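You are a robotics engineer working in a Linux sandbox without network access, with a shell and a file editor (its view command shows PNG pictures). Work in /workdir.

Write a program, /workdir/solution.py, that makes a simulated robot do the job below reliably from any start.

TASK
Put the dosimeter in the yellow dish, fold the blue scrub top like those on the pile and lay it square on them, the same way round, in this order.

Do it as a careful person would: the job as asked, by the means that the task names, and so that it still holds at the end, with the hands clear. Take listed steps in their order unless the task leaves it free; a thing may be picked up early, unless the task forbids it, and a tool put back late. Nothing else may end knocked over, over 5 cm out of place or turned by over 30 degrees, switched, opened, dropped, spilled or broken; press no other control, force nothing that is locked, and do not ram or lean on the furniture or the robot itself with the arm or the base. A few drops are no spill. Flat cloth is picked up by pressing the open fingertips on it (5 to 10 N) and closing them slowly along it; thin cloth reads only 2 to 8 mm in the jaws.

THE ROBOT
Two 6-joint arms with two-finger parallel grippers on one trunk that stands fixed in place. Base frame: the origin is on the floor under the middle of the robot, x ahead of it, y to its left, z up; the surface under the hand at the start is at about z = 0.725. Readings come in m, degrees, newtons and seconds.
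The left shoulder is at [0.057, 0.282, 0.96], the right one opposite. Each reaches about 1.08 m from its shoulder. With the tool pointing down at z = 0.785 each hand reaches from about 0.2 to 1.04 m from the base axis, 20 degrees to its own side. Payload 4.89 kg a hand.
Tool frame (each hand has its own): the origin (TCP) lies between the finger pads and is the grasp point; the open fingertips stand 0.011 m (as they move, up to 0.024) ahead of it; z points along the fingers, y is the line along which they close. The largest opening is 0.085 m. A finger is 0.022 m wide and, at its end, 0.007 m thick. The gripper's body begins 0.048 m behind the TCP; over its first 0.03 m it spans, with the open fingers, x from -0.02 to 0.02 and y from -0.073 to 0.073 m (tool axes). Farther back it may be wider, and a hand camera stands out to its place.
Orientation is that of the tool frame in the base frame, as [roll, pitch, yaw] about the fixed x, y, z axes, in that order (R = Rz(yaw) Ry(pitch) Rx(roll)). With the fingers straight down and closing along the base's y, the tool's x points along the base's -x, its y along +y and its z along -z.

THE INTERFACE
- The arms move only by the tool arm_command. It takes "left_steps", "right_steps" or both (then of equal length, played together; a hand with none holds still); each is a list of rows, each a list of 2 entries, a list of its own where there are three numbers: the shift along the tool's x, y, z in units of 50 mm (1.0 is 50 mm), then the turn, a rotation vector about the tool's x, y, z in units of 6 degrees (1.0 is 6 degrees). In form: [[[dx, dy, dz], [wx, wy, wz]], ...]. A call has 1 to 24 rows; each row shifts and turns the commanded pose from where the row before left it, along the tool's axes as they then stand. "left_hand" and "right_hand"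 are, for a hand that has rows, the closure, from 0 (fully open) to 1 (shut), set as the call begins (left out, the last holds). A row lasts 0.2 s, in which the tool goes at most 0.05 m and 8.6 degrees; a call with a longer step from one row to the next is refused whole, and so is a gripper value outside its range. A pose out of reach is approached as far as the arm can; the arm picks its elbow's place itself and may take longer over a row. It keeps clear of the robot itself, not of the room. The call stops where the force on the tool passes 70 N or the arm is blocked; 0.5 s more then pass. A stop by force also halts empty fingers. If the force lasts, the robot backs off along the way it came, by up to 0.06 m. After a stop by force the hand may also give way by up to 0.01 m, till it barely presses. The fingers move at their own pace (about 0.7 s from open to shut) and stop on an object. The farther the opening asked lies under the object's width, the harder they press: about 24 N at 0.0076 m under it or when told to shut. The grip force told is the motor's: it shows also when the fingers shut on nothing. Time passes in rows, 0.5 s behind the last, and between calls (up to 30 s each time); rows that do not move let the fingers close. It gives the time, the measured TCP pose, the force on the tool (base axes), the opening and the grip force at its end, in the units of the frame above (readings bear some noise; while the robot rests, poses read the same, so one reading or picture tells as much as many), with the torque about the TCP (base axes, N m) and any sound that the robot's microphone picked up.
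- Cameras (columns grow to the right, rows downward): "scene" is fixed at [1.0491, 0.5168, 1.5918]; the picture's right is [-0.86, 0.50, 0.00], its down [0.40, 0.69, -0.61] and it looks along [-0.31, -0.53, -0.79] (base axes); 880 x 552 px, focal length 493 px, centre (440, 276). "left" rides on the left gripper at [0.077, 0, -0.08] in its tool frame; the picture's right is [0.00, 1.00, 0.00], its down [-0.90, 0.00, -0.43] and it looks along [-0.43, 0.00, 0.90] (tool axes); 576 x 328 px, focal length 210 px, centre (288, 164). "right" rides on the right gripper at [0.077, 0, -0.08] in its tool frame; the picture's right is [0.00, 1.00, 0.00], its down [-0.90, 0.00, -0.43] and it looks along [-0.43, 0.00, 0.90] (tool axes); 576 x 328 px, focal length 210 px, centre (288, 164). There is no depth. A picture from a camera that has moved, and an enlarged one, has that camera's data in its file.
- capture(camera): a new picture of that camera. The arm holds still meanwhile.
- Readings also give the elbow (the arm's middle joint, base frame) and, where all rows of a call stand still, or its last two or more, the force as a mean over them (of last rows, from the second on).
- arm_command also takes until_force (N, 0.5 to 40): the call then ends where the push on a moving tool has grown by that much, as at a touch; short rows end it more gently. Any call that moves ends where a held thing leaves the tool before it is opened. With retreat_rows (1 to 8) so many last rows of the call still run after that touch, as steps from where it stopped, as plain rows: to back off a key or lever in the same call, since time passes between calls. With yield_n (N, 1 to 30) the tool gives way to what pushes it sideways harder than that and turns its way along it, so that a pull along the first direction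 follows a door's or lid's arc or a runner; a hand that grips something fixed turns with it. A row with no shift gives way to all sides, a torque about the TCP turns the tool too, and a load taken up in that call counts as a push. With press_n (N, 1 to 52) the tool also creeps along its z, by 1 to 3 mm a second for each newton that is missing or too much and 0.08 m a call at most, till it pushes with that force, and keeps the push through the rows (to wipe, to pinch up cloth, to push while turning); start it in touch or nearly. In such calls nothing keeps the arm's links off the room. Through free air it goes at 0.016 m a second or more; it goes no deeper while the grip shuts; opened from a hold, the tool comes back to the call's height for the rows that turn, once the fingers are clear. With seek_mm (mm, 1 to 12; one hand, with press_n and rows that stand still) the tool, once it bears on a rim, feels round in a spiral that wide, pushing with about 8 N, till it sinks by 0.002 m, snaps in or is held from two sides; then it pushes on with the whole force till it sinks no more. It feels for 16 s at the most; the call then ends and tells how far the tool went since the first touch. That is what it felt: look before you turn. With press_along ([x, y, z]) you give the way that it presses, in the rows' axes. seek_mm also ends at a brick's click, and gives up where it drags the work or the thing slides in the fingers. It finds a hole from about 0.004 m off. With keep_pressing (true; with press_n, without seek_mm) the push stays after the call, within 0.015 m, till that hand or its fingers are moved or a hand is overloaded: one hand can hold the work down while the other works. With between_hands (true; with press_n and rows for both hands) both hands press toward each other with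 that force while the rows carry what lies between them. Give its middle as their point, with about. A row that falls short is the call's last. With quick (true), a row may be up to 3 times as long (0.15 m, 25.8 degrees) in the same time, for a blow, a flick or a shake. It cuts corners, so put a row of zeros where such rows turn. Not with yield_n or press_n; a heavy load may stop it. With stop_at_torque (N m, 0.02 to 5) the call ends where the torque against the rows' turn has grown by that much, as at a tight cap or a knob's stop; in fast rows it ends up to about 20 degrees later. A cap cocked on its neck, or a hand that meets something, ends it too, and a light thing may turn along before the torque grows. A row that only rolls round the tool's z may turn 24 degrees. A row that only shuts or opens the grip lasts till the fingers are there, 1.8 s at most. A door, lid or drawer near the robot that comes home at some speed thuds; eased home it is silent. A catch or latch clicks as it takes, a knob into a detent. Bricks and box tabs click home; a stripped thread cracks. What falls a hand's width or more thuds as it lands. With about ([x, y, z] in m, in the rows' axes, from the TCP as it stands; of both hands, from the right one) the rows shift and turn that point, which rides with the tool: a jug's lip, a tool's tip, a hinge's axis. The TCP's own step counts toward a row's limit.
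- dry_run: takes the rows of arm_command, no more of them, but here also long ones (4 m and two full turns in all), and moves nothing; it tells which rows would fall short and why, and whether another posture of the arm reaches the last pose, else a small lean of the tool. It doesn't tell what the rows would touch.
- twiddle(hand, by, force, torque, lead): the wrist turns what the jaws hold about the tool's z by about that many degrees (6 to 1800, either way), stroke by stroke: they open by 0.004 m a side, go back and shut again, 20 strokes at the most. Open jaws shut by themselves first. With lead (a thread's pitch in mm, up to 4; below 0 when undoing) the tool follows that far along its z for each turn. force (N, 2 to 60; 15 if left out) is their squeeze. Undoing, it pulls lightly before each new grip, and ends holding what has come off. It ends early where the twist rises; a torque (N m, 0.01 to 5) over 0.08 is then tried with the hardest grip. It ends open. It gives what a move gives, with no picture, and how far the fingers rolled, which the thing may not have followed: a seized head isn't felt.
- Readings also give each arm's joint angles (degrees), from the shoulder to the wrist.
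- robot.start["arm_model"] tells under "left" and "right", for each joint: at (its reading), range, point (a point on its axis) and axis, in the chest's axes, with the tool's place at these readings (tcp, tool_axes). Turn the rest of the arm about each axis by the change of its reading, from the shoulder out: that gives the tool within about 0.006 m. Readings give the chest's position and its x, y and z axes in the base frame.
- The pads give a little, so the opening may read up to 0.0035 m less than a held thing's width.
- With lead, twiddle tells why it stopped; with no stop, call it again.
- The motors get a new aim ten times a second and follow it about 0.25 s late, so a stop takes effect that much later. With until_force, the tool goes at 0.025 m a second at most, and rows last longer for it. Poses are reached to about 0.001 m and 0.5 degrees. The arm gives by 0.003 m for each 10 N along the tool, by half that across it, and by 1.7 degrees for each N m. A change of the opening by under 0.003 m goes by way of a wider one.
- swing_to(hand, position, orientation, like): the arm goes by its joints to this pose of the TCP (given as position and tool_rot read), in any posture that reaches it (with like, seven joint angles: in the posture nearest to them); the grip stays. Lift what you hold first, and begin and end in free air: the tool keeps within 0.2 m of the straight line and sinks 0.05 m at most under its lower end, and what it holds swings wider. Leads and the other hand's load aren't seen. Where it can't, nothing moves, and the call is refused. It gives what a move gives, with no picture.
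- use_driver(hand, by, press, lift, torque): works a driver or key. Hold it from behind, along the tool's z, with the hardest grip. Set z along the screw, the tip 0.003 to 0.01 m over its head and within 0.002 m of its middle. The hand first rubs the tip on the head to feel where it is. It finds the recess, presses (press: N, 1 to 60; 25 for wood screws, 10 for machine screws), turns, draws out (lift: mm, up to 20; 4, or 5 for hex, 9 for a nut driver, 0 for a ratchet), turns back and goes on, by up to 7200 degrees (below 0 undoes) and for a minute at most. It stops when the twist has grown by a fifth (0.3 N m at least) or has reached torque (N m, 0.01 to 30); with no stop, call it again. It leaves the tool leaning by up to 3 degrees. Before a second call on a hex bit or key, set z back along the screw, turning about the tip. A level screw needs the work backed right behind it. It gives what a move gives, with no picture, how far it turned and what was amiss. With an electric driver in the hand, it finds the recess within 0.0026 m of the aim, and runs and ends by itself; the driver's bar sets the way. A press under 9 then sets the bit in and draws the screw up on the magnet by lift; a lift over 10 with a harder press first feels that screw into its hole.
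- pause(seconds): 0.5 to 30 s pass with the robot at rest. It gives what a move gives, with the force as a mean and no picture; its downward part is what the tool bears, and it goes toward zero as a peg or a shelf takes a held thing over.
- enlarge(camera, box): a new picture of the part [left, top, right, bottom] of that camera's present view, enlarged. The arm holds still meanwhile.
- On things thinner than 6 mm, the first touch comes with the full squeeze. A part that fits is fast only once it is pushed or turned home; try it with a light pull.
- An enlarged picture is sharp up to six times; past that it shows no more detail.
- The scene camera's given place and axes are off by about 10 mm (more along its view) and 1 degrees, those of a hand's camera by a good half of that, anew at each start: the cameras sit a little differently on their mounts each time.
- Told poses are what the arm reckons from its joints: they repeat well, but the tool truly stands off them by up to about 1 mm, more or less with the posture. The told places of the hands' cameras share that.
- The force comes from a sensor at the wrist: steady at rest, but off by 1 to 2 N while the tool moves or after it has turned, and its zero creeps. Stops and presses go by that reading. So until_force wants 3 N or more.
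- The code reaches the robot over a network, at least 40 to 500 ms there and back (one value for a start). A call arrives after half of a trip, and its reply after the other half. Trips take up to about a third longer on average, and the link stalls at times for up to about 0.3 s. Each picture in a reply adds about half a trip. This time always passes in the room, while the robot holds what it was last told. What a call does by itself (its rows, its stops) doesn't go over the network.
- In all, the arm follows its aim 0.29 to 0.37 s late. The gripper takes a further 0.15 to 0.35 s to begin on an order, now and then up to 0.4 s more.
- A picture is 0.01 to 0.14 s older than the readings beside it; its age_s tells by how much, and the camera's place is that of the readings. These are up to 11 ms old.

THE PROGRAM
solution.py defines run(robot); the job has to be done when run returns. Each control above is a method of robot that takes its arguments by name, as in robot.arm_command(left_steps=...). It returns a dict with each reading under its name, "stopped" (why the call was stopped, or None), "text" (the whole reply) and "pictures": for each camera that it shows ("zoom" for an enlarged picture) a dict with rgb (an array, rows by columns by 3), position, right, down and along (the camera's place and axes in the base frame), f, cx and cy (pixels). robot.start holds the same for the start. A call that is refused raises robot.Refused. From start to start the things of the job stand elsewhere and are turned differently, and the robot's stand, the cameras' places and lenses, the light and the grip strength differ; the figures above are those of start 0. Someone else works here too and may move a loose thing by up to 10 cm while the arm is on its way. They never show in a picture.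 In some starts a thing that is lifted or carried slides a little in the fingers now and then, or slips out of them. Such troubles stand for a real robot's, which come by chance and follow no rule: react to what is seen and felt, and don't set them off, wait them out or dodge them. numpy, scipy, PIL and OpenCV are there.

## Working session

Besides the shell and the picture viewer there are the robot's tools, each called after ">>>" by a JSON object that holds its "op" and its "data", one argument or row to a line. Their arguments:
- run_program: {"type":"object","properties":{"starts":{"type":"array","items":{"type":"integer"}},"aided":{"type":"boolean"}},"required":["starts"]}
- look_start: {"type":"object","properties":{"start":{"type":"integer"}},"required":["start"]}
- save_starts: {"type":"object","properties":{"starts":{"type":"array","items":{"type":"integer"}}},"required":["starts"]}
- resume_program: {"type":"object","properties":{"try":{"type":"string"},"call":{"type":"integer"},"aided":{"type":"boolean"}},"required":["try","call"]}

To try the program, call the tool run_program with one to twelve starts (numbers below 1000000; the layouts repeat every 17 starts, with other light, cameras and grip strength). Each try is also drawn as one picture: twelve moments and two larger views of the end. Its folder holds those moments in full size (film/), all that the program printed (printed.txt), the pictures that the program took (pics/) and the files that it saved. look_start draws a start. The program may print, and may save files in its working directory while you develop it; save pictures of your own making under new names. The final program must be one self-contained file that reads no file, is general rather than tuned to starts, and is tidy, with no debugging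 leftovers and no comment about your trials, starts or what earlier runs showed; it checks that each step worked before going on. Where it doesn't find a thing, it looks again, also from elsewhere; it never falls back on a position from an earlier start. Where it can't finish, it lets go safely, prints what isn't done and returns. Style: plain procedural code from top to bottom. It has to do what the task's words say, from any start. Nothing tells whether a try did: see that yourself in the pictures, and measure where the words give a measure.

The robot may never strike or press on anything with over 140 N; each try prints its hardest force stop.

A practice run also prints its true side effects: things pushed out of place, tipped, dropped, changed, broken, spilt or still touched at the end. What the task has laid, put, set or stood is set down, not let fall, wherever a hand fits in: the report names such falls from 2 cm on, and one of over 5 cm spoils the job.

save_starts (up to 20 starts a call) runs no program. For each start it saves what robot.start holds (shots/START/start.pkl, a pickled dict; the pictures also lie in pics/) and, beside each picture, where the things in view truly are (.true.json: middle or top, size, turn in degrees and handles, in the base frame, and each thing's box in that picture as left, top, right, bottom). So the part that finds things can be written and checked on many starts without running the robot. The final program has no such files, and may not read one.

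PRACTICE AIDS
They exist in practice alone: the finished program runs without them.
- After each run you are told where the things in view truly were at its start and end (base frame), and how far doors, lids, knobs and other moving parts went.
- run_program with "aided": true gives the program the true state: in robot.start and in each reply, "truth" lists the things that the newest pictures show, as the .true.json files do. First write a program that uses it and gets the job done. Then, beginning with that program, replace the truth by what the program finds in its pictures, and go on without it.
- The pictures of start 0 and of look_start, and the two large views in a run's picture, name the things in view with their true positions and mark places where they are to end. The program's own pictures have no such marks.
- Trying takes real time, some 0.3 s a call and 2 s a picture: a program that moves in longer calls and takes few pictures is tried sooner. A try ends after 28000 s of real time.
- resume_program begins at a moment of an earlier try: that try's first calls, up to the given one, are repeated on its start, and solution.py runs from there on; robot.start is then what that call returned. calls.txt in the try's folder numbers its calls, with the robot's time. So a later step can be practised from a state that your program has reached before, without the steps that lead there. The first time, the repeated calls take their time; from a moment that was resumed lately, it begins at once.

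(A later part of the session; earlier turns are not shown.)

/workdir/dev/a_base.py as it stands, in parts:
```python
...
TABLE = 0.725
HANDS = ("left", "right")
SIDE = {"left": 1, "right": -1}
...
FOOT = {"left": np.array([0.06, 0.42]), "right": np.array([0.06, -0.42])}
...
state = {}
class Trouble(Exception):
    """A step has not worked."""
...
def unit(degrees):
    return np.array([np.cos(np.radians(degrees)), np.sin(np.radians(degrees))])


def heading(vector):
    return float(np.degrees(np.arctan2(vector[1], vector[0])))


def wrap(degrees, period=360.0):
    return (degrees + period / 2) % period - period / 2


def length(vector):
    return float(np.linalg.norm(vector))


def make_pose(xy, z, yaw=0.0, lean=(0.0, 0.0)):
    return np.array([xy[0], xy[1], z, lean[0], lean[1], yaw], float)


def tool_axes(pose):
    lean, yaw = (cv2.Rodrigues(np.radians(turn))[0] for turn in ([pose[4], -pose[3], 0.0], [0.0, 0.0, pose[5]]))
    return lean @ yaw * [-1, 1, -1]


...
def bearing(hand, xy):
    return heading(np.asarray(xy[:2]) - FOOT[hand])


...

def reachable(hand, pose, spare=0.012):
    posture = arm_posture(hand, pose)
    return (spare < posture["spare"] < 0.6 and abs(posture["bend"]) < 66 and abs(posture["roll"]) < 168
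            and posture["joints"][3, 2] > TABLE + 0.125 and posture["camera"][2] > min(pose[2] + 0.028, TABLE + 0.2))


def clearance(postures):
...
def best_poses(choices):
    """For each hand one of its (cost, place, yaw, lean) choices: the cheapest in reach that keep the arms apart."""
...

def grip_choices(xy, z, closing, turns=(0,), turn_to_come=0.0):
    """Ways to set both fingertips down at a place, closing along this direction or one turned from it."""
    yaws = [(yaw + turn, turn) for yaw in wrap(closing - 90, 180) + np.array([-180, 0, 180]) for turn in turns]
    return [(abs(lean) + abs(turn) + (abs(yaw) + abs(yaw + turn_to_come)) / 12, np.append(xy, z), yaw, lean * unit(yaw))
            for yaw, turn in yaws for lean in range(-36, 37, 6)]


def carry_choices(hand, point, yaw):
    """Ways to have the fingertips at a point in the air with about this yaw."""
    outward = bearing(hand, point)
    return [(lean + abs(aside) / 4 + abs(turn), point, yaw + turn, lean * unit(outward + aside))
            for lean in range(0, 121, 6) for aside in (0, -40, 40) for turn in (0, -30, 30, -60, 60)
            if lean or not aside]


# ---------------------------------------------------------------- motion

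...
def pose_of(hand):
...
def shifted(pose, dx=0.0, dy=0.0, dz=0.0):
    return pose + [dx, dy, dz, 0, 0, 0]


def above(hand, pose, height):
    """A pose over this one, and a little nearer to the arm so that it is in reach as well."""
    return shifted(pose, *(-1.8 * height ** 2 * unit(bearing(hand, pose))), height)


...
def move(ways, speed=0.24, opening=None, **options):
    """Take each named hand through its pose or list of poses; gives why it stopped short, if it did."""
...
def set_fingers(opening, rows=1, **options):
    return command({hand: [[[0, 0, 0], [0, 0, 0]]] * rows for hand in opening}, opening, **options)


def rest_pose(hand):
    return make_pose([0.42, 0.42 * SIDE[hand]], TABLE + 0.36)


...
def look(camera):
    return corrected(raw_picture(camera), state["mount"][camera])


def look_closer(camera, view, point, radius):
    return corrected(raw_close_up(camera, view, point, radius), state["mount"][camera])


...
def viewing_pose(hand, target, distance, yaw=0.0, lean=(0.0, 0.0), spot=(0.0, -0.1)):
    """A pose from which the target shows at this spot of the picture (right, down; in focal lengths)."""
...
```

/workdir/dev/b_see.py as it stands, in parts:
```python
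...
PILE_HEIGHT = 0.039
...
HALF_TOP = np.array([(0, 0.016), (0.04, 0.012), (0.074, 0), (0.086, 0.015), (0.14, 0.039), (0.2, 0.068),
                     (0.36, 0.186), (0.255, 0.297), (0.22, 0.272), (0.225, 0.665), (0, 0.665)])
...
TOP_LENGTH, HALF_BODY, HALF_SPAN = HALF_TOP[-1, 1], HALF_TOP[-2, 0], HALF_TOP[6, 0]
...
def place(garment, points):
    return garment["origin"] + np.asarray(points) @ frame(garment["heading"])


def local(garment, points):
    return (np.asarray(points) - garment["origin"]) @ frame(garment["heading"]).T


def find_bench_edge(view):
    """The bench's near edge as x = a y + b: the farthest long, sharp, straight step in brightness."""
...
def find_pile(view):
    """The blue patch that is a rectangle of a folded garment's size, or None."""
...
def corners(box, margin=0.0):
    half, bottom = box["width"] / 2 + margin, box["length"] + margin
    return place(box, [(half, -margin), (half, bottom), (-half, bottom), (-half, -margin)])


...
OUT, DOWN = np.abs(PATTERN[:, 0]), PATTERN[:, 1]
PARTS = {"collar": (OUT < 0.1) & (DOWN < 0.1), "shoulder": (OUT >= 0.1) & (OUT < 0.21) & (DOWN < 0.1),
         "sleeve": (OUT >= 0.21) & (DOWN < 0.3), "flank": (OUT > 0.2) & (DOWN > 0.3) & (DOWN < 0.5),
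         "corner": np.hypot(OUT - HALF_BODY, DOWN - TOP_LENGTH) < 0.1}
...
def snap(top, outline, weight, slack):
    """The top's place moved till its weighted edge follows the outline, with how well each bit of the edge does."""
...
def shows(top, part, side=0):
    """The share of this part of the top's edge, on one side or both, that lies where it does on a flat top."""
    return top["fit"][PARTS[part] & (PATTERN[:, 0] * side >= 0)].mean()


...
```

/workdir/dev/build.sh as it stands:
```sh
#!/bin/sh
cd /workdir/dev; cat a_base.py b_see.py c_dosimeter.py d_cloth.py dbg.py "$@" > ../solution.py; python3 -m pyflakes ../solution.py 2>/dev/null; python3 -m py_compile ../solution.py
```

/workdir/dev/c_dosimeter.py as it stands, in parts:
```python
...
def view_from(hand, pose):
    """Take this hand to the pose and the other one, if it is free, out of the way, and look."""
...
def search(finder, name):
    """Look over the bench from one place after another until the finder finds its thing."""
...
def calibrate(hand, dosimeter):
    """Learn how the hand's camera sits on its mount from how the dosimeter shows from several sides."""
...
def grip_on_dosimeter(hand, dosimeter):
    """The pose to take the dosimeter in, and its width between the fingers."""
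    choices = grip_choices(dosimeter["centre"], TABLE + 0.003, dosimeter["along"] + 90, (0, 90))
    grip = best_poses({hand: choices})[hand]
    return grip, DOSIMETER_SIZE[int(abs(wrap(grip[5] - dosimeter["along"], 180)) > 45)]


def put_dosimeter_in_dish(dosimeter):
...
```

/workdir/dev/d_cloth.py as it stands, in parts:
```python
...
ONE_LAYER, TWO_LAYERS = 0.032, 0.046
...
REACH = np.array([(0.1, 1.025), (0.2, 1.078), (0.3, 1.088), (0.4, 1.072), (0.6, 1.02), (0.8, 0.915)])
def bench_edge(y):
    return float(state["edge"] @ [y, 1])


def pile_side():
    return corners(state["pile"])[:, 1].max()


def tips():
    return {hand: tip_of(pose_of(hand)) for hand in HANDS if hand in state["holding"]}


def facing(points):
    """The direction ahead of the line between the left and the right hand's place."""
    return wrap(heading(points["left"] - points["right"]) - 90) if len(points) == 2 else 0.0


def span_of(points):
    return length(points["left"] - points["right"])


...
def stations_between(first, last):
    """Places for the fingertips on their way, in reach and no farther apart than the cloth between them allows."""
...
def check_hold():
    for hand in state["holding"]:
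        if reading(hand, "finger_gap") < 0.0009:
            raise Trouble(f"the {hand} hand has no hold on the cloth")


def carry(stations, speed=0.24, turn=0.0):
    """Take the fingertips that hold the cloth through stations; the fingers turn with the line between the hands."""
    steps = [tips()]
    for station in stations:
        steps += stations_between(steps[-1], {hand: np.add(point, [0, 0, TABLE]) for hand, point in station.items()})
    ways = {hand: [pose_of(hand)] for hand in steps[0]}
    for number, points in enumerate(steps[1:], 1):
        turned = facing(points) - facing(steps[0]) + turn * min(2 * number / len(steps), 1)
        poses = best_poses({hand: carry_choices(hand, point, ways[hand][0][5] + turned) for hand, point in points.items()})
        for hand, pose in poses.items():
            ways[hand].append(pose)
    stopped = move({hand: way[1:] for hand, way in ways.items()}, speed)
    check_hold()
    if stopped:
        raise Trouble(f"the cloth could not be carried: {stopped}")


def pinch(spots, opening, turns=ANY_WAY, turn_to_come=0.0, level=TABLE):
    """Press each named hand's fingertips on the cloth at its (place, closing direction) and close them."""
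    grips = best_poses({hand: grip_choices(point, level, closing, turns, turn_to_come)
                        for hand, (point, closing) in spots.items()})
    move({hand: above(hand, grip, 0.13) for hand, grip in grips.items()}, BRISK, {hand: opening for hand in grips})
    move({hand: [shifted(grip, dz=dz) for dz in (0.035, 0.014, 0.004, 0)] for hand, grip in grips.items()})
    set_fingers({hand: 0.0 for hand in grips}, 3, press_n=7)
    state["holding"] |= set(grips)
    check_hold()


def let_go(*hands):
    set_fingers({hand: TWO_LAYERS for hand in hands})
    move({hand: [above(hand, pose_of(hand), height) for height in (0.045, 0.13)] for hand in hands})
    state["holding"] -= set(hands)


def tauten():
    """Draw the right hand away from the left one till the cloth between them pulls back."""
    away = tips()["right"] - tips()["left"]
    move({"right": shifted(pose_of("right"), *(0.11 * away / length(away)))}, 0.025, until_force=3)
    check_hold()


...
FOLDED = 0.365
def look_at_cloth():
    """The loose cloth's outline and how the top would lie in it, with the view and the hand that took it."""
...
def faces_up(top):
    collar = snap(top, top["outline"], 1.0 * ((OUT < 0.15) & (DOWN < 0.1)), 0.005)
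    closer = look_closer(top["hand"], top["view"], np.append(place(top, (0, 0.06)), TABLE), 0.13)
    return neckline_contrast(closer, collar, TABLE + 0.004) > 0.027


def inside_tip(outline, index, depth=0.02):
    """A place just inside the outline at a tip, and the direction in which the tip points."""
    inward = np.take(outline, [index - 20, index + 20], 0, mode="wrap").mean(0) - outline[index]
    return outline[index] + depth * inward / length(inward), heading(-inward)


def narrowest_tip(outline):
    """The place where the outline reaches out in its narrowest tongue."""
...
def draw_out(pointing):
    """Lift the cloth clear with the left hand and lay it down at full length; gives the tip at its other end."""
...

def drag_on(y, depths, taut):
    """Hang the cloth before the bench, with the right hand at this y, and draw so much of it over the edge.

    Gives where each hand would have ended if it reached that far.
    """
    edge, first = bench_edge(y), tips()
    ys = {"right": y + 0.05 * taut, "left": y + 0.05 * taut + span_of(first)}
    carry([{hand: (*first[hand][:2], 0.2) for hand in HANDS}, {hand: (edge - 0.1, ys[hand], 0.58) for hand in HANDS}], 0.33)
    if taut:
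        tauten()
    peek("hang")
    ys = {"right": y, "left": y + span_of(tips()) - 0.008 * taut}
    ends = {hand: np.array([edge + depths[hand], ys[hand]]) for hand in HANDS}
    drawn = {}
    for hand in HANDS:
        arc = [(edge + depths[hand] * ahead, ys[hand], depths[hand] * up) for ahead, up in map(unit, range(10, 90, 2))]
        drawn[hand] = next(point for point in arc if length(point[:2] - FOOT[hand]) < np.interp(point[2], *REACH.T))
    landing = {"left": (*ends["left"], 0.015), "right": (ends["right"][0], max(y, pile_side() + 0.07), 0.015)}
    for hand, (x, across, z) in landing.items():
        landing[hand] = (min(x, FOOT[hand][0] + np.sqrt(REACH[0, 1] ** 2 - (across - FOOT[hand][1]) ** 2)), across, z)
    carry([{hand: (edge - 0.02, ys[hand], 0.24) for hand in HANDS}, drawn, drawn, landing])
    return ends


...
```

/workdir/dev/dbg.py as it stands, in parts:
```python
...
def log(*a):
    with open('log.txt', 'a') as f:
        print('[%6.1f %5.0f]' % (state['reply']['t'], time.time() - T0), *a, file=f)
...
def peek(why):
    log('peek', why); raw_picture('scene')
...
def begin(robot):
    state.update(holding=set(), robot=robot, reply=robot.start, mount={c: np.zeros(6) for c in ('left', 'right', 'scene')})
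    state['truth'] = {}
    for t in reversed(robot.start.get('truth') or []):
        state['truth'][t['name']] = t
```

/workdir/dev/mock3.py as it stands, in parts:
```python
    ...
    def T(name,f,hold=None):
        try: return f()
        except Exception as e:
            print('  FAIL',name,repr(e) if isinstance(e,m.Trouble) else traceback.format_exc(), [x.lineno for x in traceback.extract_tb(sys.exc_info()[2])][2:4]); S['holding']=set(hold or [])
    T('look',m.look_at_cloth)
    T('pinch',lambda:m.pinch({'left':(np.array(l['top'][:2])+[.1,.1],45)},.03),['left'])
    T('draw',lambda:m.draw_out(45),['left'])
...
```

```bash
cd /workdir && cp dev/d_cloth.py dev/old2_d_cloth.txt && python3 - <<'EOF'
import re
p='dev/a_base.py'; s=open(p).read()
s=s.replace('''            and posture["joints"][3, 2] > TABLE + 0.125 and posture["camera"][2] > min(pose[2] + 0.028, TABLE + 0.2))
''','''            and posture["joints"][3, 2] > TABLE + 0.125
            and posture["camera"][2] > TABLE + 0.045 + 0.025 * over_pile(posture["camera"], 0.025))
''')
s=s.replace('''def reachable(hand''','''def over_pile(point, margin):
    return "pile" in state and cv2.pointPolygonTest(corners(state["pile"], margin).astype(np.float32), point[:2], False) > 0


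def reachable(hand''')
s=s[:s.index('def carry_choices')]+'''def carry_choices(hand, point, yaw, lean):
    """Ways to have the fingertips at a point in the air with about this yaw and lean."""
    outward = bearing(hand, point)
    return [(more + abs(aside) / 4 + abs(turn), point, yaw + turn, lean + more * unit(outward + aside))
            for more in range(0, 121, 6) for aside in (0, -40, 40) for turn in (0, -30, 30, -60, 60)
            if more or not aside]


'''+s[s.index('# ---------------------------------------------------------------- motion'):]
open(p,'w').write(s)

p='dev/d_cloth.py'; s=open(p).read()
a=s.index('def carry('); b=s.index('def pinch(')
s=s[:a]+'''def carry(stations, speed=0.24, turn=0.0, last_lean=(0.0, 0.0)):
    """Take the fingertips that hold the cloth through stations; the fingers turn with the line between the hands."""
    steps = [tips()]
    for station in stations:
        steps += stations_between(steps[-1], {hand: np.add(point, [0, 0, TABLE]) for hand, point in station.items()})
    ways = {hand: [pose_of(hand)] for hand in steps[0]}
    facings = np.unwrap([facing(points) for points in steps], period=360)
    for number, points in enumerate(steps[1:], 1):
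        turned = facings[number] - facings[0] + turn * min(2 * number / len(steps), 1)
        lean = np.multiply(last_lean, max(number + 3 - len(steps), 0) / 2)
        choices = {hand: carry_choices(hand, point, ways[hand][0][5] + turned, lean) for hand, point in points.items()}
        for hand, pose in best_poses(choices).items():
            ways[hand].append(pose)
    stopped = move({hand: way[1:] for hand, way in ways.items()}, speed)
    check_hold()
    if stopped:
        raise Trouble(f"the cloth could not be carried: {stopped}")


'''+s[b:]
s=s.replace("set_fingers({hand: 0.0 for hand in grips}, 3, press_n=7)","set_fingers({hand: 0.0 for hand in grips}, 2, press_n=7)")
a=s.index('def let_go('); b=s.index('def tauten(')
s=s[:a]+'''def let_go(*hands):
    """Open these hands, draw them back along their fingers and lift them."""
    ways = {}
    for hand in hands:
        back = shifted(pose_of(hand), *(-0.04 * tool_axes(pose_of(hand))[:, 2]))
        ways[hand] = [pose_of(hand)] * 4 + [(pose_of(hand) + back) / 2, back, above(hand, back, 0.1)]
    move(ways, opening={hand: ONE_LAYER for hand in hands})
    state["holding"] -= set(hands)


'''+s[b:]
s=s.replace("def inside_tip(outline, index, depth=0.02):","def inside_tip(outline, index, depth=0.024):")
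s=s[:s.index('def drag_on')]+'''def farthest(hand, y, up):
    """The greatest x that the hand's fingertips get to at this y and this height over the bench."""
    return FOOT[hand][0] + np.sqrt(np.interp(up, *REACH.T) ** 2 - (y - FOOT[hand][1]) ** 2)


def spread_by_ends(tail):
    """Take the drawn-out cloth's other end as well, hang it before the bench and draw it over the edge."""
    pinch({"right": tail}, ONE_LAYER)
    first, y = tips(), pile_side() + 0.07
    edge, depth = bench_edge(y + 0.35), 0.49
    ys = {"right": y + 0.03, "left": y + 0.03 + span_of(first)}
    carry([{hand: (*first[hand][:2], 0.2) for hand in HANDS}, {hand: (edge - 0.1, ys[hand], 0.58) for hand in HANDS}], 0.33)
    tauten()
    ys = {"right": y, "left": y + span_of(tips()) - 0.03}
    drawn = {}
    for hand in HANDS:
        choices = [(edge + depth - 0.7 * (up - 0.03), ys[hand], up) for up in np.arange(0.05, 0.4, 0.01)]
        drawn[hand] = next(point for point in choices if point[0] < farthest(hand, *point[1:]))
    carry([{hand: (edge - 0.02, ys[hand], 0.22) for hand in HANDS}, drawn, drawn,
           {hand: (min(edge + depth, farthest(hand, ys[hand], 0)), ys[hand], 0.015) for hand in HANDS}])
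    let_go(*HANDS)


def depth_inside(outline, point):
    return cv2.pointPolygonTest((outline * 1000).astype(np.float32), point * 1000, True) / 1000


def take_sides(top, holds, turn_to_come=0.0):
    """Pinch the top at these two places of its own, each with the hand on that side; gives each hand's place."""
    holds = dict(zip(HANDS, sorted(holds, key=lambda hold: -place(top, hold)[1])))
    pinch({hand: (place(top, hold), top["heading"]) for hand, hold in holds.items()}, ONE_LAYER, turn_to_come=turn_to_come)
    return holds


def folding_place(degrees, holds, down, x):
    """A place for the top beside the pile, with this much of its length down from the neck at this x."""
    y = max(pile_side() + 0.07, -0.05) + max(abs(holds["right"][0]), 0.19)
    return {"origin": np.array([x, y]) + down * unit(degrees), "heading": degrees}


def along_top(top, holds, down, up):
    """The station that has both hands over this line across the top."""
    mean = np.mean([hold[1] for hold in holds.values()])
    return {hand: (*place(top, (across, down)), up + (mean - held) * (up > 0.1)) for hand, (across, held) in holds.items()}


def fold_hem_under(top, face_up, fold, across=0.19, back=0.0):
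    """Hang the top by its shoulders and lay it face up with its lower part under it; gives its new place."""
    holds = []
    for side in (1, -1):
        shoulder = [(side * out, np.interp(out, *HALF_TOP[2:7].T) + 0.026) for out in np.arange(across, 0.07, -0.01)]
        holds.append(next((hold for hold in shoulder if depth_inside(top["outline"], place(top, hold)) > 0.012), shoulder[-1]))
    turned = wrap(top["heading"], 180)
    holds = take_sides(top, holds, -turned)
    held = np.mean([hold[1] for hold in holds.values()])
    edge = bench_edge(pile_side() + 0.25)
    if face_up == (holds["left"][0] < 0):
        top = folding_place(180, holds, held, edge + 0.035)
    else:
        top = folding_place(0, holds, FOLDED, edge + 0.04)
    upper, hanging = fold - held - ONE_LAYER / 2, TOP_LENGTH - held
    station = lambda down, up: along_top(top, holds, down, up)
    carry([{hand: (*tip[:2], 0.25) for hand, tip in tips().items()}, station(2 * fold - TOP_LENGTH, hanging + 0.1)], 0.33)
    peek("hang")
    carry([station(2 * fold - TOP_LENGTH, hanging), station(fold + 0.03, upper - 0.01), station(fold + 0.03, upper - 0.01),
           station(held + upper / 2, 0.62 * upper), station(held, 0.05 + back / 2), station(held + back, 0.015)])
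    let_go(*HANDS)
    return top


def refit(top, weight):
    """The top where it truly lies, near this place."""
    seen = look_at_cloth()
    return snap(dict(seen, origin=top["origin"], heading=top["heading"]), seen["outline"], weight, 0.014)


def folded_length(top, across):
    """How far down from the neck the cloth reaches between these two places across the top."""
    points = local(top, top["outline"])
    points = points[(points[:, 0] > min(across)) & (points[:, 0] < max(across)) & (points[:, 1] > 0.29)]
    return float(np.median(points[:, 1])) if len(points) else 0.0


def hang_from_fold(top, down):
    """Lift the top by the line where its fold belongs, so that both halves hang out smooth, and lay it back."""
    holds = []
    for side in (1, -1):
        line = [(side * out, down) for out in np.arange(0.2, 0.1, -0.005)]
        holds.append(next((hold for hold in line if depth_inside(top["outline"], place(top, hold)) > 0.018), line[-1]))
    holds = take_sides(top, holds)
    y = pile_side() + 0.07
    if abs(top["heading"]) > 90:
        top, run_up = folding_place(180, holds, down, min(bench_edge(y) + 0.4, farthest("right", max(y, -0.05), 0))), 0.08
    else:
        top = folding_place(0, holds, down, bench_edge(y) + 0.015)
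        run_up = min(farthest("right", max(y, -0.05), 0.37) - top["origin"][0], 0.08)
    station = lambda down, up: along_top(top, holds, down, up)
    carry([{hand: (*tip[:2], 0.1) for hand, tip in tips().items()}, station(0.1, 0.4), station(-run_up, 0.43)])
    peek("hang")
    carry([station(-run_up, 0.37), station(down - 0.12, 0.15), station(down - 0.02, 0.04), station(down - 0.005, 0.015)])
    let_go(*HANDS)
    return top


def lay_on_pile(top, folded):
    """Take the top along one of its fold lines, and lay it on the pile with both sides folded under."""
    pile = state["pile"]
    side = 1 if abs(top["heading"]) > 90 else -1
    half, flap = pile["width"] / 2, HALF_SPAN - pile["width"] / 2
    downs = {"left": folded - 0.024, "right": max(2 * folded - TOP_LENGTH, 0.04) + 0.03}
    pinch({hand: (place(top, (side * half, down)), top["heading"] + 90) for hand, down in downs.items()}, TWO_LAYERS,
          (0, -15, 15, -30, 30, -45, 45), 180 * (side > 0))

    def station(along, up):
        return {hand: (*place(pile, (side * (along - half), down + (pile["length"] - folded) / 2)), PILE_HEIGHT + up)
                for hand, down in downs.items()}

    upper = 2 * half - TWO_LAYERS / 2
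    carry([{hand: (x, y + 0.1, 0.3) for hand, (x, y, _) in tips().items()},
           {hand: (x, y + 0.1, upper + flap + 0.05) for hand, (x, y, _) in tips().items()},
           station(flap + 0.02, upper + flap + 0.04)])
    peek("hang")
    carry([station(flap + 0.01, upper + flap)] + [station(-0.06, upper - 0.02)] * 2 + [station(-0.01, upper - 0.025),
          station(upper / 2, 0.66 * upper), station(upper - 0.01, 0.05), station(upper + 0.005, 0.022)], 0.2,
          last_lean=40 * unit(pile["heading"] - 90 * side))
    peek("laid")
    let_go(*HANDS)
'''
open(p,'w').write(s)
EOF
cat > dev/e8.py <<'EOF'

def look_at_pile():
    middle = np.append(place(state['pile'], (0, 0.18)), TABLE + PILE_HEIGHT)
    return view_from('right', viewing_pose('right', middle, 0.5, 0, (-8, 0), (0, -0.12)))
def side_views():
    middle = np.append(place(state['pile'], (0, 0.18)), TABLE + PILE_HEIGHT)
    look_closer('right', look_at_pile(), middle, 0.25); look_closer('scene', look('scene'), middle, 0.25)
def truth_says(top):
    t = state['truth'].get('blue scrub top')
    if not t: return None
    c = local(top, np.array(t['own_corners'])[:, :2]); n = local(top, t['neck'][:2])
    log('truth local', c.tolist() and np.round(c, 3).tolist(), n)
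    return length(n - [0, 0.016]) < 0.07, c[2, 0] < c[3, 0]
def flat_side(top):
    ok = top['score'] > 0.55 and -175 < top['heading'] < -95 and shows(top, 'shoulder', -1) > 0.4
    log('flat_side', ok, {p: round(shows(top, p, -1), 2) for p in PARTS})
    t = truth_says(top)
    return ok and (t is None or t[0])
def face(top):
    f = faces_up(top); t = truth_says(top)
    return f if t is None else t[1]
def spread_out(tip):
    for attempt in range(2):
        pinch({'left': tip}, ONE_LAYER)
        tail = draw_out(tip[1])
        spread_by_ends(tail)
        top = look_at_cloth()
        if flat_side(top):
            return top, attempt
        tip = inside_tip(top['outline'], np.argmin(top['outline'][:, 0]))
    raise Trouble('not spread')
def drag_test(hand, side, by):
    pile = state['pile']
    p = place(pile, (side * 0.1 + state.get('off', 0), 0.19))
    pinch({hand: (p, pile['heading'] + 90)}, 0.06, level=TABLE + PILE_HEIGHT + 0.003)
    q = p + by * unit(pile['heading'] + 90); state['off'] = state.get('off', 0) + by
    carry([{hand: (*p, PILE_HEIGHT + 0.02)}, {hand: (*q, PILE_HEIGHT + 0.02)}], 0.1)
    let_go(hand)
    side_views()
def job(robot):
    global ONE_LAYER
    f = robot.start['pictures']['scene']['f']
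    first, fold, across, back, rehang = VAR.get(f, VAR[0])
    log('variant', f, VAR.get(f))
    state['pile'] = search(find_pile, 'pile')
    dosimeter = calibrate('right', calibrate('left', None))
    put_dosimeter_in_dish(dosimeter)
    state['pile'] = find_pile(look_at_pile())
    state['edge'] = np.array([0, 0.6])
    state['cloth'] = True
    state['edge'] = find_bench_edge(view_from('left', make_pose([0.58, pile_side() + 0.42], TABLE + 0.5, 0, (3, 0))))
    outline = look_at_cloth()['outline']
    tip = narrowest_tip(outline)
    t = state['truth'].get('blue scrub top')
    if t:
        c = np.array(t['own_corners'][0][:2]); g = {'origin': c, 'heading': heading(np.array(t['neck'][:2]) - c)}
        p = local(g, outline)
        near = np.linalg.norm(p - [(0, 0), (-0.1, -0.02)][first], axis=1) < 0.035
        tip = inside_tip(outline, np.argmax(np.where(near, p @ [(0, 1), (-1, 1)][first], -9)), [0.014, 0.02][first])
    top, late = spread_out(tip)
    top = fold_hem_under(top, face(top), fold, across, back)
    seen = look_at_cloth(); top = dict(seen, **top); truth_says(top)
    if late: return
    folded = folded_length(top, (-0.14, 0.14))
    if rehang:
        top = hang_from_fold(top, min(FOLDED, folded - 0.02))
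        top = refit(top, 1.0 * (OUT < 0.2) * (DOWN < 0.1)); truth_says(top)
        folded = folded_length(top, (-0.14, 0.14))
    lay_on_pile(top, float(np.clip(folded, 0.33, 0.42)))
    side_views()
    if not rehang:
        drag_test('right', -1, -0.05)
def run(robot):
    begin(robot)
    try:
        job(robot)
    except Exception:
        log(traceback.format_exc())
        print(traceback.format_exc()[-100:])
VAR = {0: (1, 0.41, 0.15, 0, True), 532.3: (1, 0.41, 0.19, 0, True), 588.0: (1, 0.365, 0.17, 0.04, False), 754.1: (0, 0.41, 0.19, 0, True), 510.0: (0, 0.365, 0.12, 0, False), 579.6: (1, 0.365, 0.12, 0, False)}
EOF
dev/build.sh e8.py
python3 - <<'EOF'
s=open('/workdir/dev/mock3.py').read()
a=s.index("    T('look',m.look_at_cloth)\n"); 
s=s[:a]+'''    T('pinch',lambda:m.pinch({'left':(np.array([xe+.3,ps+.72]),90)},.03),['left'])
    T('ends',lambda:m.spread_by_ends((np.array([xe+.11,ps+.08]),-110)),[])
    def home(): m.move({'left':m.make_pose([xe,ps+.42],1.265),'right':m.rest_pose('right')},.4)
    for up in (True,False):
        home()
        D={'heading':-127.,'origin':np.array([xe+.12,ps+.16])}; D['outline']=m.place(D,m.PATTERN)
        top=T('hem%d'%up,lambda:m.fold_hem_under(D,up,.41))
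        if not top: continue
        home(); top['outline']=m.place(top,m.PATTERN)
        top=T('hang%d'%up,lambda:m.hang_from_fold(top,.365)) or top
        home()
        T('lay%d'%up,lambda:m.lay_on_pile(top,.365))
    T('views',m.side_views)
    T('drag',lambda:m.drag_test('right',-1,-.05))
    print('  t',rb.r['t'])
'''
open('/workdir/dev/mock3.py','w').write(s)
EOF
(python3 dev/mock3.py 0 1 3 5 7 > /tmp/o1 2>&1 &  python3 dev/mock3.py 8 9 11 12 14 16 > /tmp/o2 2>&1; wait); cat /tmp/o1 /tmp/o2 | cut -c1-200
```

```text
== layout 0 xe 0.61 ps -0.07
  FAIL lay1 OutOfReach('the left hand cannot reach [ 0.69 -0.06  1.27]') [976, 925]
  FAIL hem0 OutOfReach("the arms would be in each other's way") [869, 717]
  t 105.60000000000001
== layout 1 xe 0.61 ps -0.06
  FAIL lay1 OutOfReach('the left hand cannot reach [ 0.7  -0.    1.27]') [976, 925]
  FAIL hem0 OutOfReach("the arms would be in each other's way") [869, 717]
  t 105.60000000000001
== layout 3 xe 0.56 ps -0.14
  FAIL hem0 OutOfReach("the arms would be in each other's way") [869, 717]
  t 130.60000000000002
== layout 5 xe 0.61 ps -0.05
  FAIL hem0 OutOfReach("the arms would be in each other's way") [869, 717]
  t 132.60000000000005
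== layout 7 xe 0.56 ps -0.31
  FAIL hem0 OutOfReach("the arms would be in each other's way") [869, 717]
  t 130.40000000000003
== layout 8 xe 0.56 ps 0.00
  UNREACH 35 right (6, [0.85, -0.02, 0.88, 17.73, -1.6, -149.0], {'spare': 0.086, 'bend': 7.494, 'roll': 168.022, 'joints': [[0.854, -0.02, 0.881], [0.78, -0.014, 1.111], [0.69, -0.047, 1.084], [0.736
  t 196.80000000000013
== layout 9 xe 0.56 ps -0.15
  FAIL hem0 OutOfReach("the arms would be in each other's way") [869, 717]
  t 131.60000000000002
== layout 11 xe 0.66 ps -0.03
  FAIL hem1 OutOfReach('the right hand cannot reach [0.99 0.09 0.72]') [860, 837]
  FAIL hem0 OutOfReach('the right hand cannot reach [0.99 0.09 0.72]') [860, 837]
  t 48.39999999999999
== layout 12 xe 0.56 ps 0.06
  t 198.80000000000015
== layout 14 xe 0.61 ps 0.02
  t 199.40000000000012
== layout 16 xe 0.56 ps 0.07
  UNREACH 35 left (8, [0.68, 0.09, 0.93, 6.55, -43.04, -178.0], {'spare': 0.302, 'bend': -42.459, 'roll': -171.023, 'joints': [[0.675, 0.092, 0.932], [0.65, 0.257, 1.107], [0.552, 0.262, 1.089], [0.55
  t 196.2000000000001
```

```bash
cd /workdir && sed -n '867,870p;717p' solution.py && sed -e "s/print('  FAIL'/tb=sys.exc_info()[2]\n            while tb.tb_next: tb=tb.tb_next\n            print({h:w[0][1] for h,w in tb.tb_frame.f_locals.get('within',{}).items() if w})\n            print('  FAIL'/" -i dev/mock3.py && python3 dev/mock3.py 0 | cut -c1-200
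```

```text
        for hand, pose in best_poses(choices).items():
    upper, hanging = fold - held - ONE_LAYER / 2, TOP_LENGTH - held
    station = lambda down, up: along_top(top, holds, down, up)
    carry([{hand: (*tip[:2], 0.25) for hand, tip in tips().items()}, station(2 * fold - TOP_LENGTH, hanging + 0.1)], 0.33)
    peek("hang")
== layout 0 xe 0.61 ps -0.07
{}
  FAIL lay1 OutOfReach('the left hand cannot reach [ 0.69 -0.06  1.27]') [976, 925]
{'left': array([  0.843,   0.009,   1.419,  53.13 , -27.879, 111.403]), 'right': array([  0.738,   0.258,   1.406,  55.147,  55.162, 131.403])}
  FAIL hem0 OutOfReach("the arms would be in each other's way") [869, 717]
  t 105.60000000000001
```

```bash
cd /workdir && python3 - <<'EOF'
p='dev/a_base.py'; s=open(p).read()
a=s.index('def grip_choices'); b=s.index('def carry_choices')
s=s[:a]+'''def grip_choices(hand, xy, z, closing, turns=(0,), roll_to_come=0.0):
    """Ways to set both fingertips down at a place, closing along this direction or one turned from it."""
    choices = []
    for yaw, turn, lean in itertools.product(wrap(closing - 90, 180) + np.array([-180, 0, 180]), turns, range(-36, 37, 6)):
        rolls = np.abs(yaw + turn - bearing(hand, xy) + np.array([0, roll_to_come]))
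        cost = abs(lean) + abs(turn) + rolls.sum() / 12 + 2 * max(rolls.max() - 150, 0)
        choices.append((cost, np.append(xy, z), yaw + turn, lean * unit(yaw + turn)))
    return choices


'''+s[b:]
open(p,'w').write(s)
p='dev/c_dosimeter.py'; s=open(p).read()
s=s.replace('grip_choices(dosimeter["centre"]','grip_choices(hand, dosimeter["centre"]'); open(p,'w').write(s)
p='dev/d_cloth.py'; s=open(p).read()
s=s.replace('grip_choices(point,','grip_choices(hand, point,').replace('turn_to_come','roll_to_come')
a=s.index('def take_sides'); b=s.index('def folding_place')
s=s[:a]+'''def take_sides(top, line, roll_to_come=0.0):
    """Pinch the top on either side at the first place of the line that lies on cloth and in reach; gives these."""
    holds = {}
    for hand in HANDS:
        own = np.multiply(line, [SIDE[hand] if abs(top["heading"]) < 90 else -SIDE[hand], 1])
        holds[hand] = next((hold for hold, point in zip(own, place(top, own))
                            if depth_inside(top["outline"], point) > 0.016 and length(point - FOOT[hand]) < 1.02), own[-1])
    pinch({hand: (place(top, hold), top["heading"]) for hand, hold in holds.items()}, ONE_LAYER, roll_to_come=roll_to_come)
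    return holds


'''+s[b:]
a=s.index('    holds = []\n    for side in (1, -1):\n        shoulder'); b=s.index('    held = np.mean([hold[1] for hold in holds.values()])\n    edge')
s=s[:a]+'''    shoulder = [(out, np.interp(out, *HALF_TOP[2:7].T) + 0.026) for out in np.arange(across, 0.07, -0.01)]
    holds = take_sides(top, shoulder, -wrap(top["heading"], 180))
    holds = {hand: hold * [1 if face_up else -1, 1] for hand, hold in holds.items()}
'''+s[b:]
s=s.replace('if face_up == (holds["left"][0] < 0):','if holds["left"][0] < 0:')
a=s.index('    holds = []\n    for side in (1, -1):\n        line'); b=s.index('    y = pile_side() + 0.07\n    if abs')
s=s[:a]+'''    holds = take_sides(top, [(out, down) for out in np.arange(0.2, 0.1, -0.005)])
'''+s[b:]
s=s.replace('180 * (side > 0))','190 * (side > 0))')
open(p,'w').write(s)
EOF
dev/build.sh e8.py
(python3 dev/mock3.py 0 1 3 5 7 > /tmp/o1 2>&1 &  python3 dev/mock3.py 8 9 11 12 14 16 > /tmp/o2 2>&1; wait); cat /tmp/o1 /tmp/o2 | cut -c1-200; python3 dev/mock2.py 1 | cut -c1-200; tail -5 /tmp/mk/log.txt
```

```text
== layout 0 xe 0.61 ps -0.07
{}
  FAIL lay1 OutOfReach('the left hand cannot reach [ 0.69 -0.06  1.27]') [976, 925]
  t 167.00000000000006
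== layout 1 xe 0.61 ps -0.06
  UNREACH 31 left (16, [0.74, 0.03, 1.27, 30.95, -95.3, -257.75], {'spare': 0.13, 'bend': -66.59, 'roll': -161.197, 'joints': [[0.743, 0.025, 1.272], [0.67, 0.252, 1.229], [0.714, 0.249, 1.14], [0.722
{}
  FAIL lay1 OutOfReach('the left hand cannot reach [ 0.7  -0.41  1.  ]') [976, 929]
  UNREACH 33 left (9, [0.66, 0.09, 1.27, 11.99, -67.34, -169.8], {'spare': 0.227, 'bend': -67.27, 'roll': -160.821, 'joints': [[0.657, 0.092, 1.275], [0.618, 0.314, 1.364], [0.523, 0.309, 1.333], [0.5
  t 183.0000000000001
== layout 3 xe 0.56 ps -0.14
  t 191.00000000000003
== layout 5 xe 0.61 ps -0.05
  t 195.4000000000001
== layout 7 xe 0.56 ps -0.31
  t 192.40000000000003
== layout 8 xe 0.56 ps 0.00
  UNREACH 30 left (23, [0.87, 0.12, 1.28, 25.45, -49.88, -183.41], {'spare': 0.068, 'bend': -47.972, 'roll': -168.89, 'joints': [[0.869, 0.116, 1.28], [0.778, 0.294, 1.415], [0.694, 0.293, 1.361], [0.
  UNREACH 31 left (17, [0.66, 0.09, 1.27, 35.15, -99.19, -275.87], {'spare': 0.205, 'bend': -67.136, 'roll': -165.14, 'joints': [[0.662, 0.086, 1.271], [0.584, 0.307, 1.208], [0.652, 0.309, 1.134], [0
{}
  FAIL lay1 OutOfReach('the left hand cannot reach [ 0.63 -0.04  0.81]') [976, 929]
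  UNREACH 33 left (10, [0.6, 0.17, 1.28, 11.42, -59.39, -159.04], {'spare': 0.239, 'bend': -60.479, 'roll': -169.468, 'joints': [[0.599, 0.171, 1.275], [0.559, 0.378, 1.395], [0.461, 0.359, 1.394], [0
  t 183.40000000000012
== layout 9 xe 0.56 ps -0.15
  t 193.20000000000005
== layout 11 xe 0.66 ps -0.03
{'left': array([ 0.982,  0.431,  0.748,  2.052,  5.638, 70.   ])}
  FAIL hang1 OutOfReach('the right hand cannot reach [0.98 0.13 0.72]') [896, 844]
  UNREACH 26 left (20, [0.74, 0.05, 1.27, 39.85, -100.37, -272.31], {'spare': 0.136, 'bend': -60.861, 'roll': -168.338, 'joints': [[0.74, 0.055, 1.27], [0.655, 0.269, 1.195], [0.718, 0.267, 1.117], [0
{}
  FAIL lay1 OutOfReach('the left hand cannot reach [ 0.75 -0.37  1.  ]') [976, 929]
  UNREACH 28 left (9, [0.7, 0.13, 1.27, 16.62, -66.35, -170.4], {'spare': 0.207, 'bend': -66.886, 'roll': -162.53, 'joints': [[0.705, 0.125, 1.275], [0.65, 0.344, 1.364], [0.557, 0.334, 1.329], [0.544
  t 167.8000000000001
== layout 12 xe 0.56 ps 0.06
  t 194.60000000000014
== layout 14 xe 0.61 ps 0.02
  UNREACH 30 left (23, [0.91, 0.1, 1.28, 26.65, -49.96, -186.13], {'spare': 0.034, 'bend': -47.104, 'roll': -169.359, 'joints': [[0.91, 0.1, 1.281], [0.815, 0.278, 1.415], [0.734, 0.279, 1.356], [0.73
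  UNREACH 31 left (16, [0.72, 0.06, 1.27, 34.14, -96.67, -253.88], {'spare': 0.157, 'bend': -66.517, 'roll': -152.598, 'joints': [[0.718, 0.057, 1.273], [0.64, 0.28, 1.221], [0.694, 0.28, 1.137], [0.6
{}
  FAIL lay1 OutOfReach('the left hand cannot reach [ 0.7  -0.05  0.81]') [976, 929]
  UNREACH 33 left (9, [0.66, 0.15, 1.28, 15.04, -63.03, -167.4], {'spare': 0.222, 'bend': -64.339, 'roll': -169.184, 'joints': [[0.663, 0.153, 1.276], [0.612, 0.366, 1.379], [0.515, 0.352, 1.361], [0.
  t 184.8000000000001
== layout 16 xe 0.56 ps 0.07
  UNREACH 31 left (23, [0.85, 0.17, 1.28, 37.01, -31.28, -196.51], {'spare': 0.107, 'bend': -28.729, 'roll': -185.363, 'joints': [[0.846, 0.166, 1.284], [0.708, 0.283, 1.444], [0.632, 0.284, 1.379], [
  UNREACH 32 left (17, [0.68, 0.15, 1.27, 44.4, -94.74, -273.14], {'spare': 0.219, 'bend': -67.647, 'roll': -168.854, 'joints': [[0.678, 0.146, 1.271], [0.579, 0.358, 1.21], [0.645, 0.367, 1.135], [0.
{}
  FAIL lay1 OutOfReach('the left hand cannot reach [ 0.7  -0.09  0.93]') [976, 929]
  UNREACH 33 left (10, [0.63, 0.24, 1.27, 19.6, -60.76, -158.48], {'spare': 0.243, 'bend': -63.839, 'roll': -176.764, 'joints': [[0.634, 0.238, 1.274], [0.567, 0.444, 1.38], [0.472, 0.413, 1.381], [0.
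  t 186.6000000000001
start 1
kdir/solution.py", line 1017, in spread_out
    raise Trouble('not spread')
sol.Trouble: not spread

 t 155.00000000000003
                ~~~~~~~~~~^^^^^
  File "/workdir/solution.py", line 1017, in spread_out
    raise Trouble('not spread')
sol.Trouble: not spread
```

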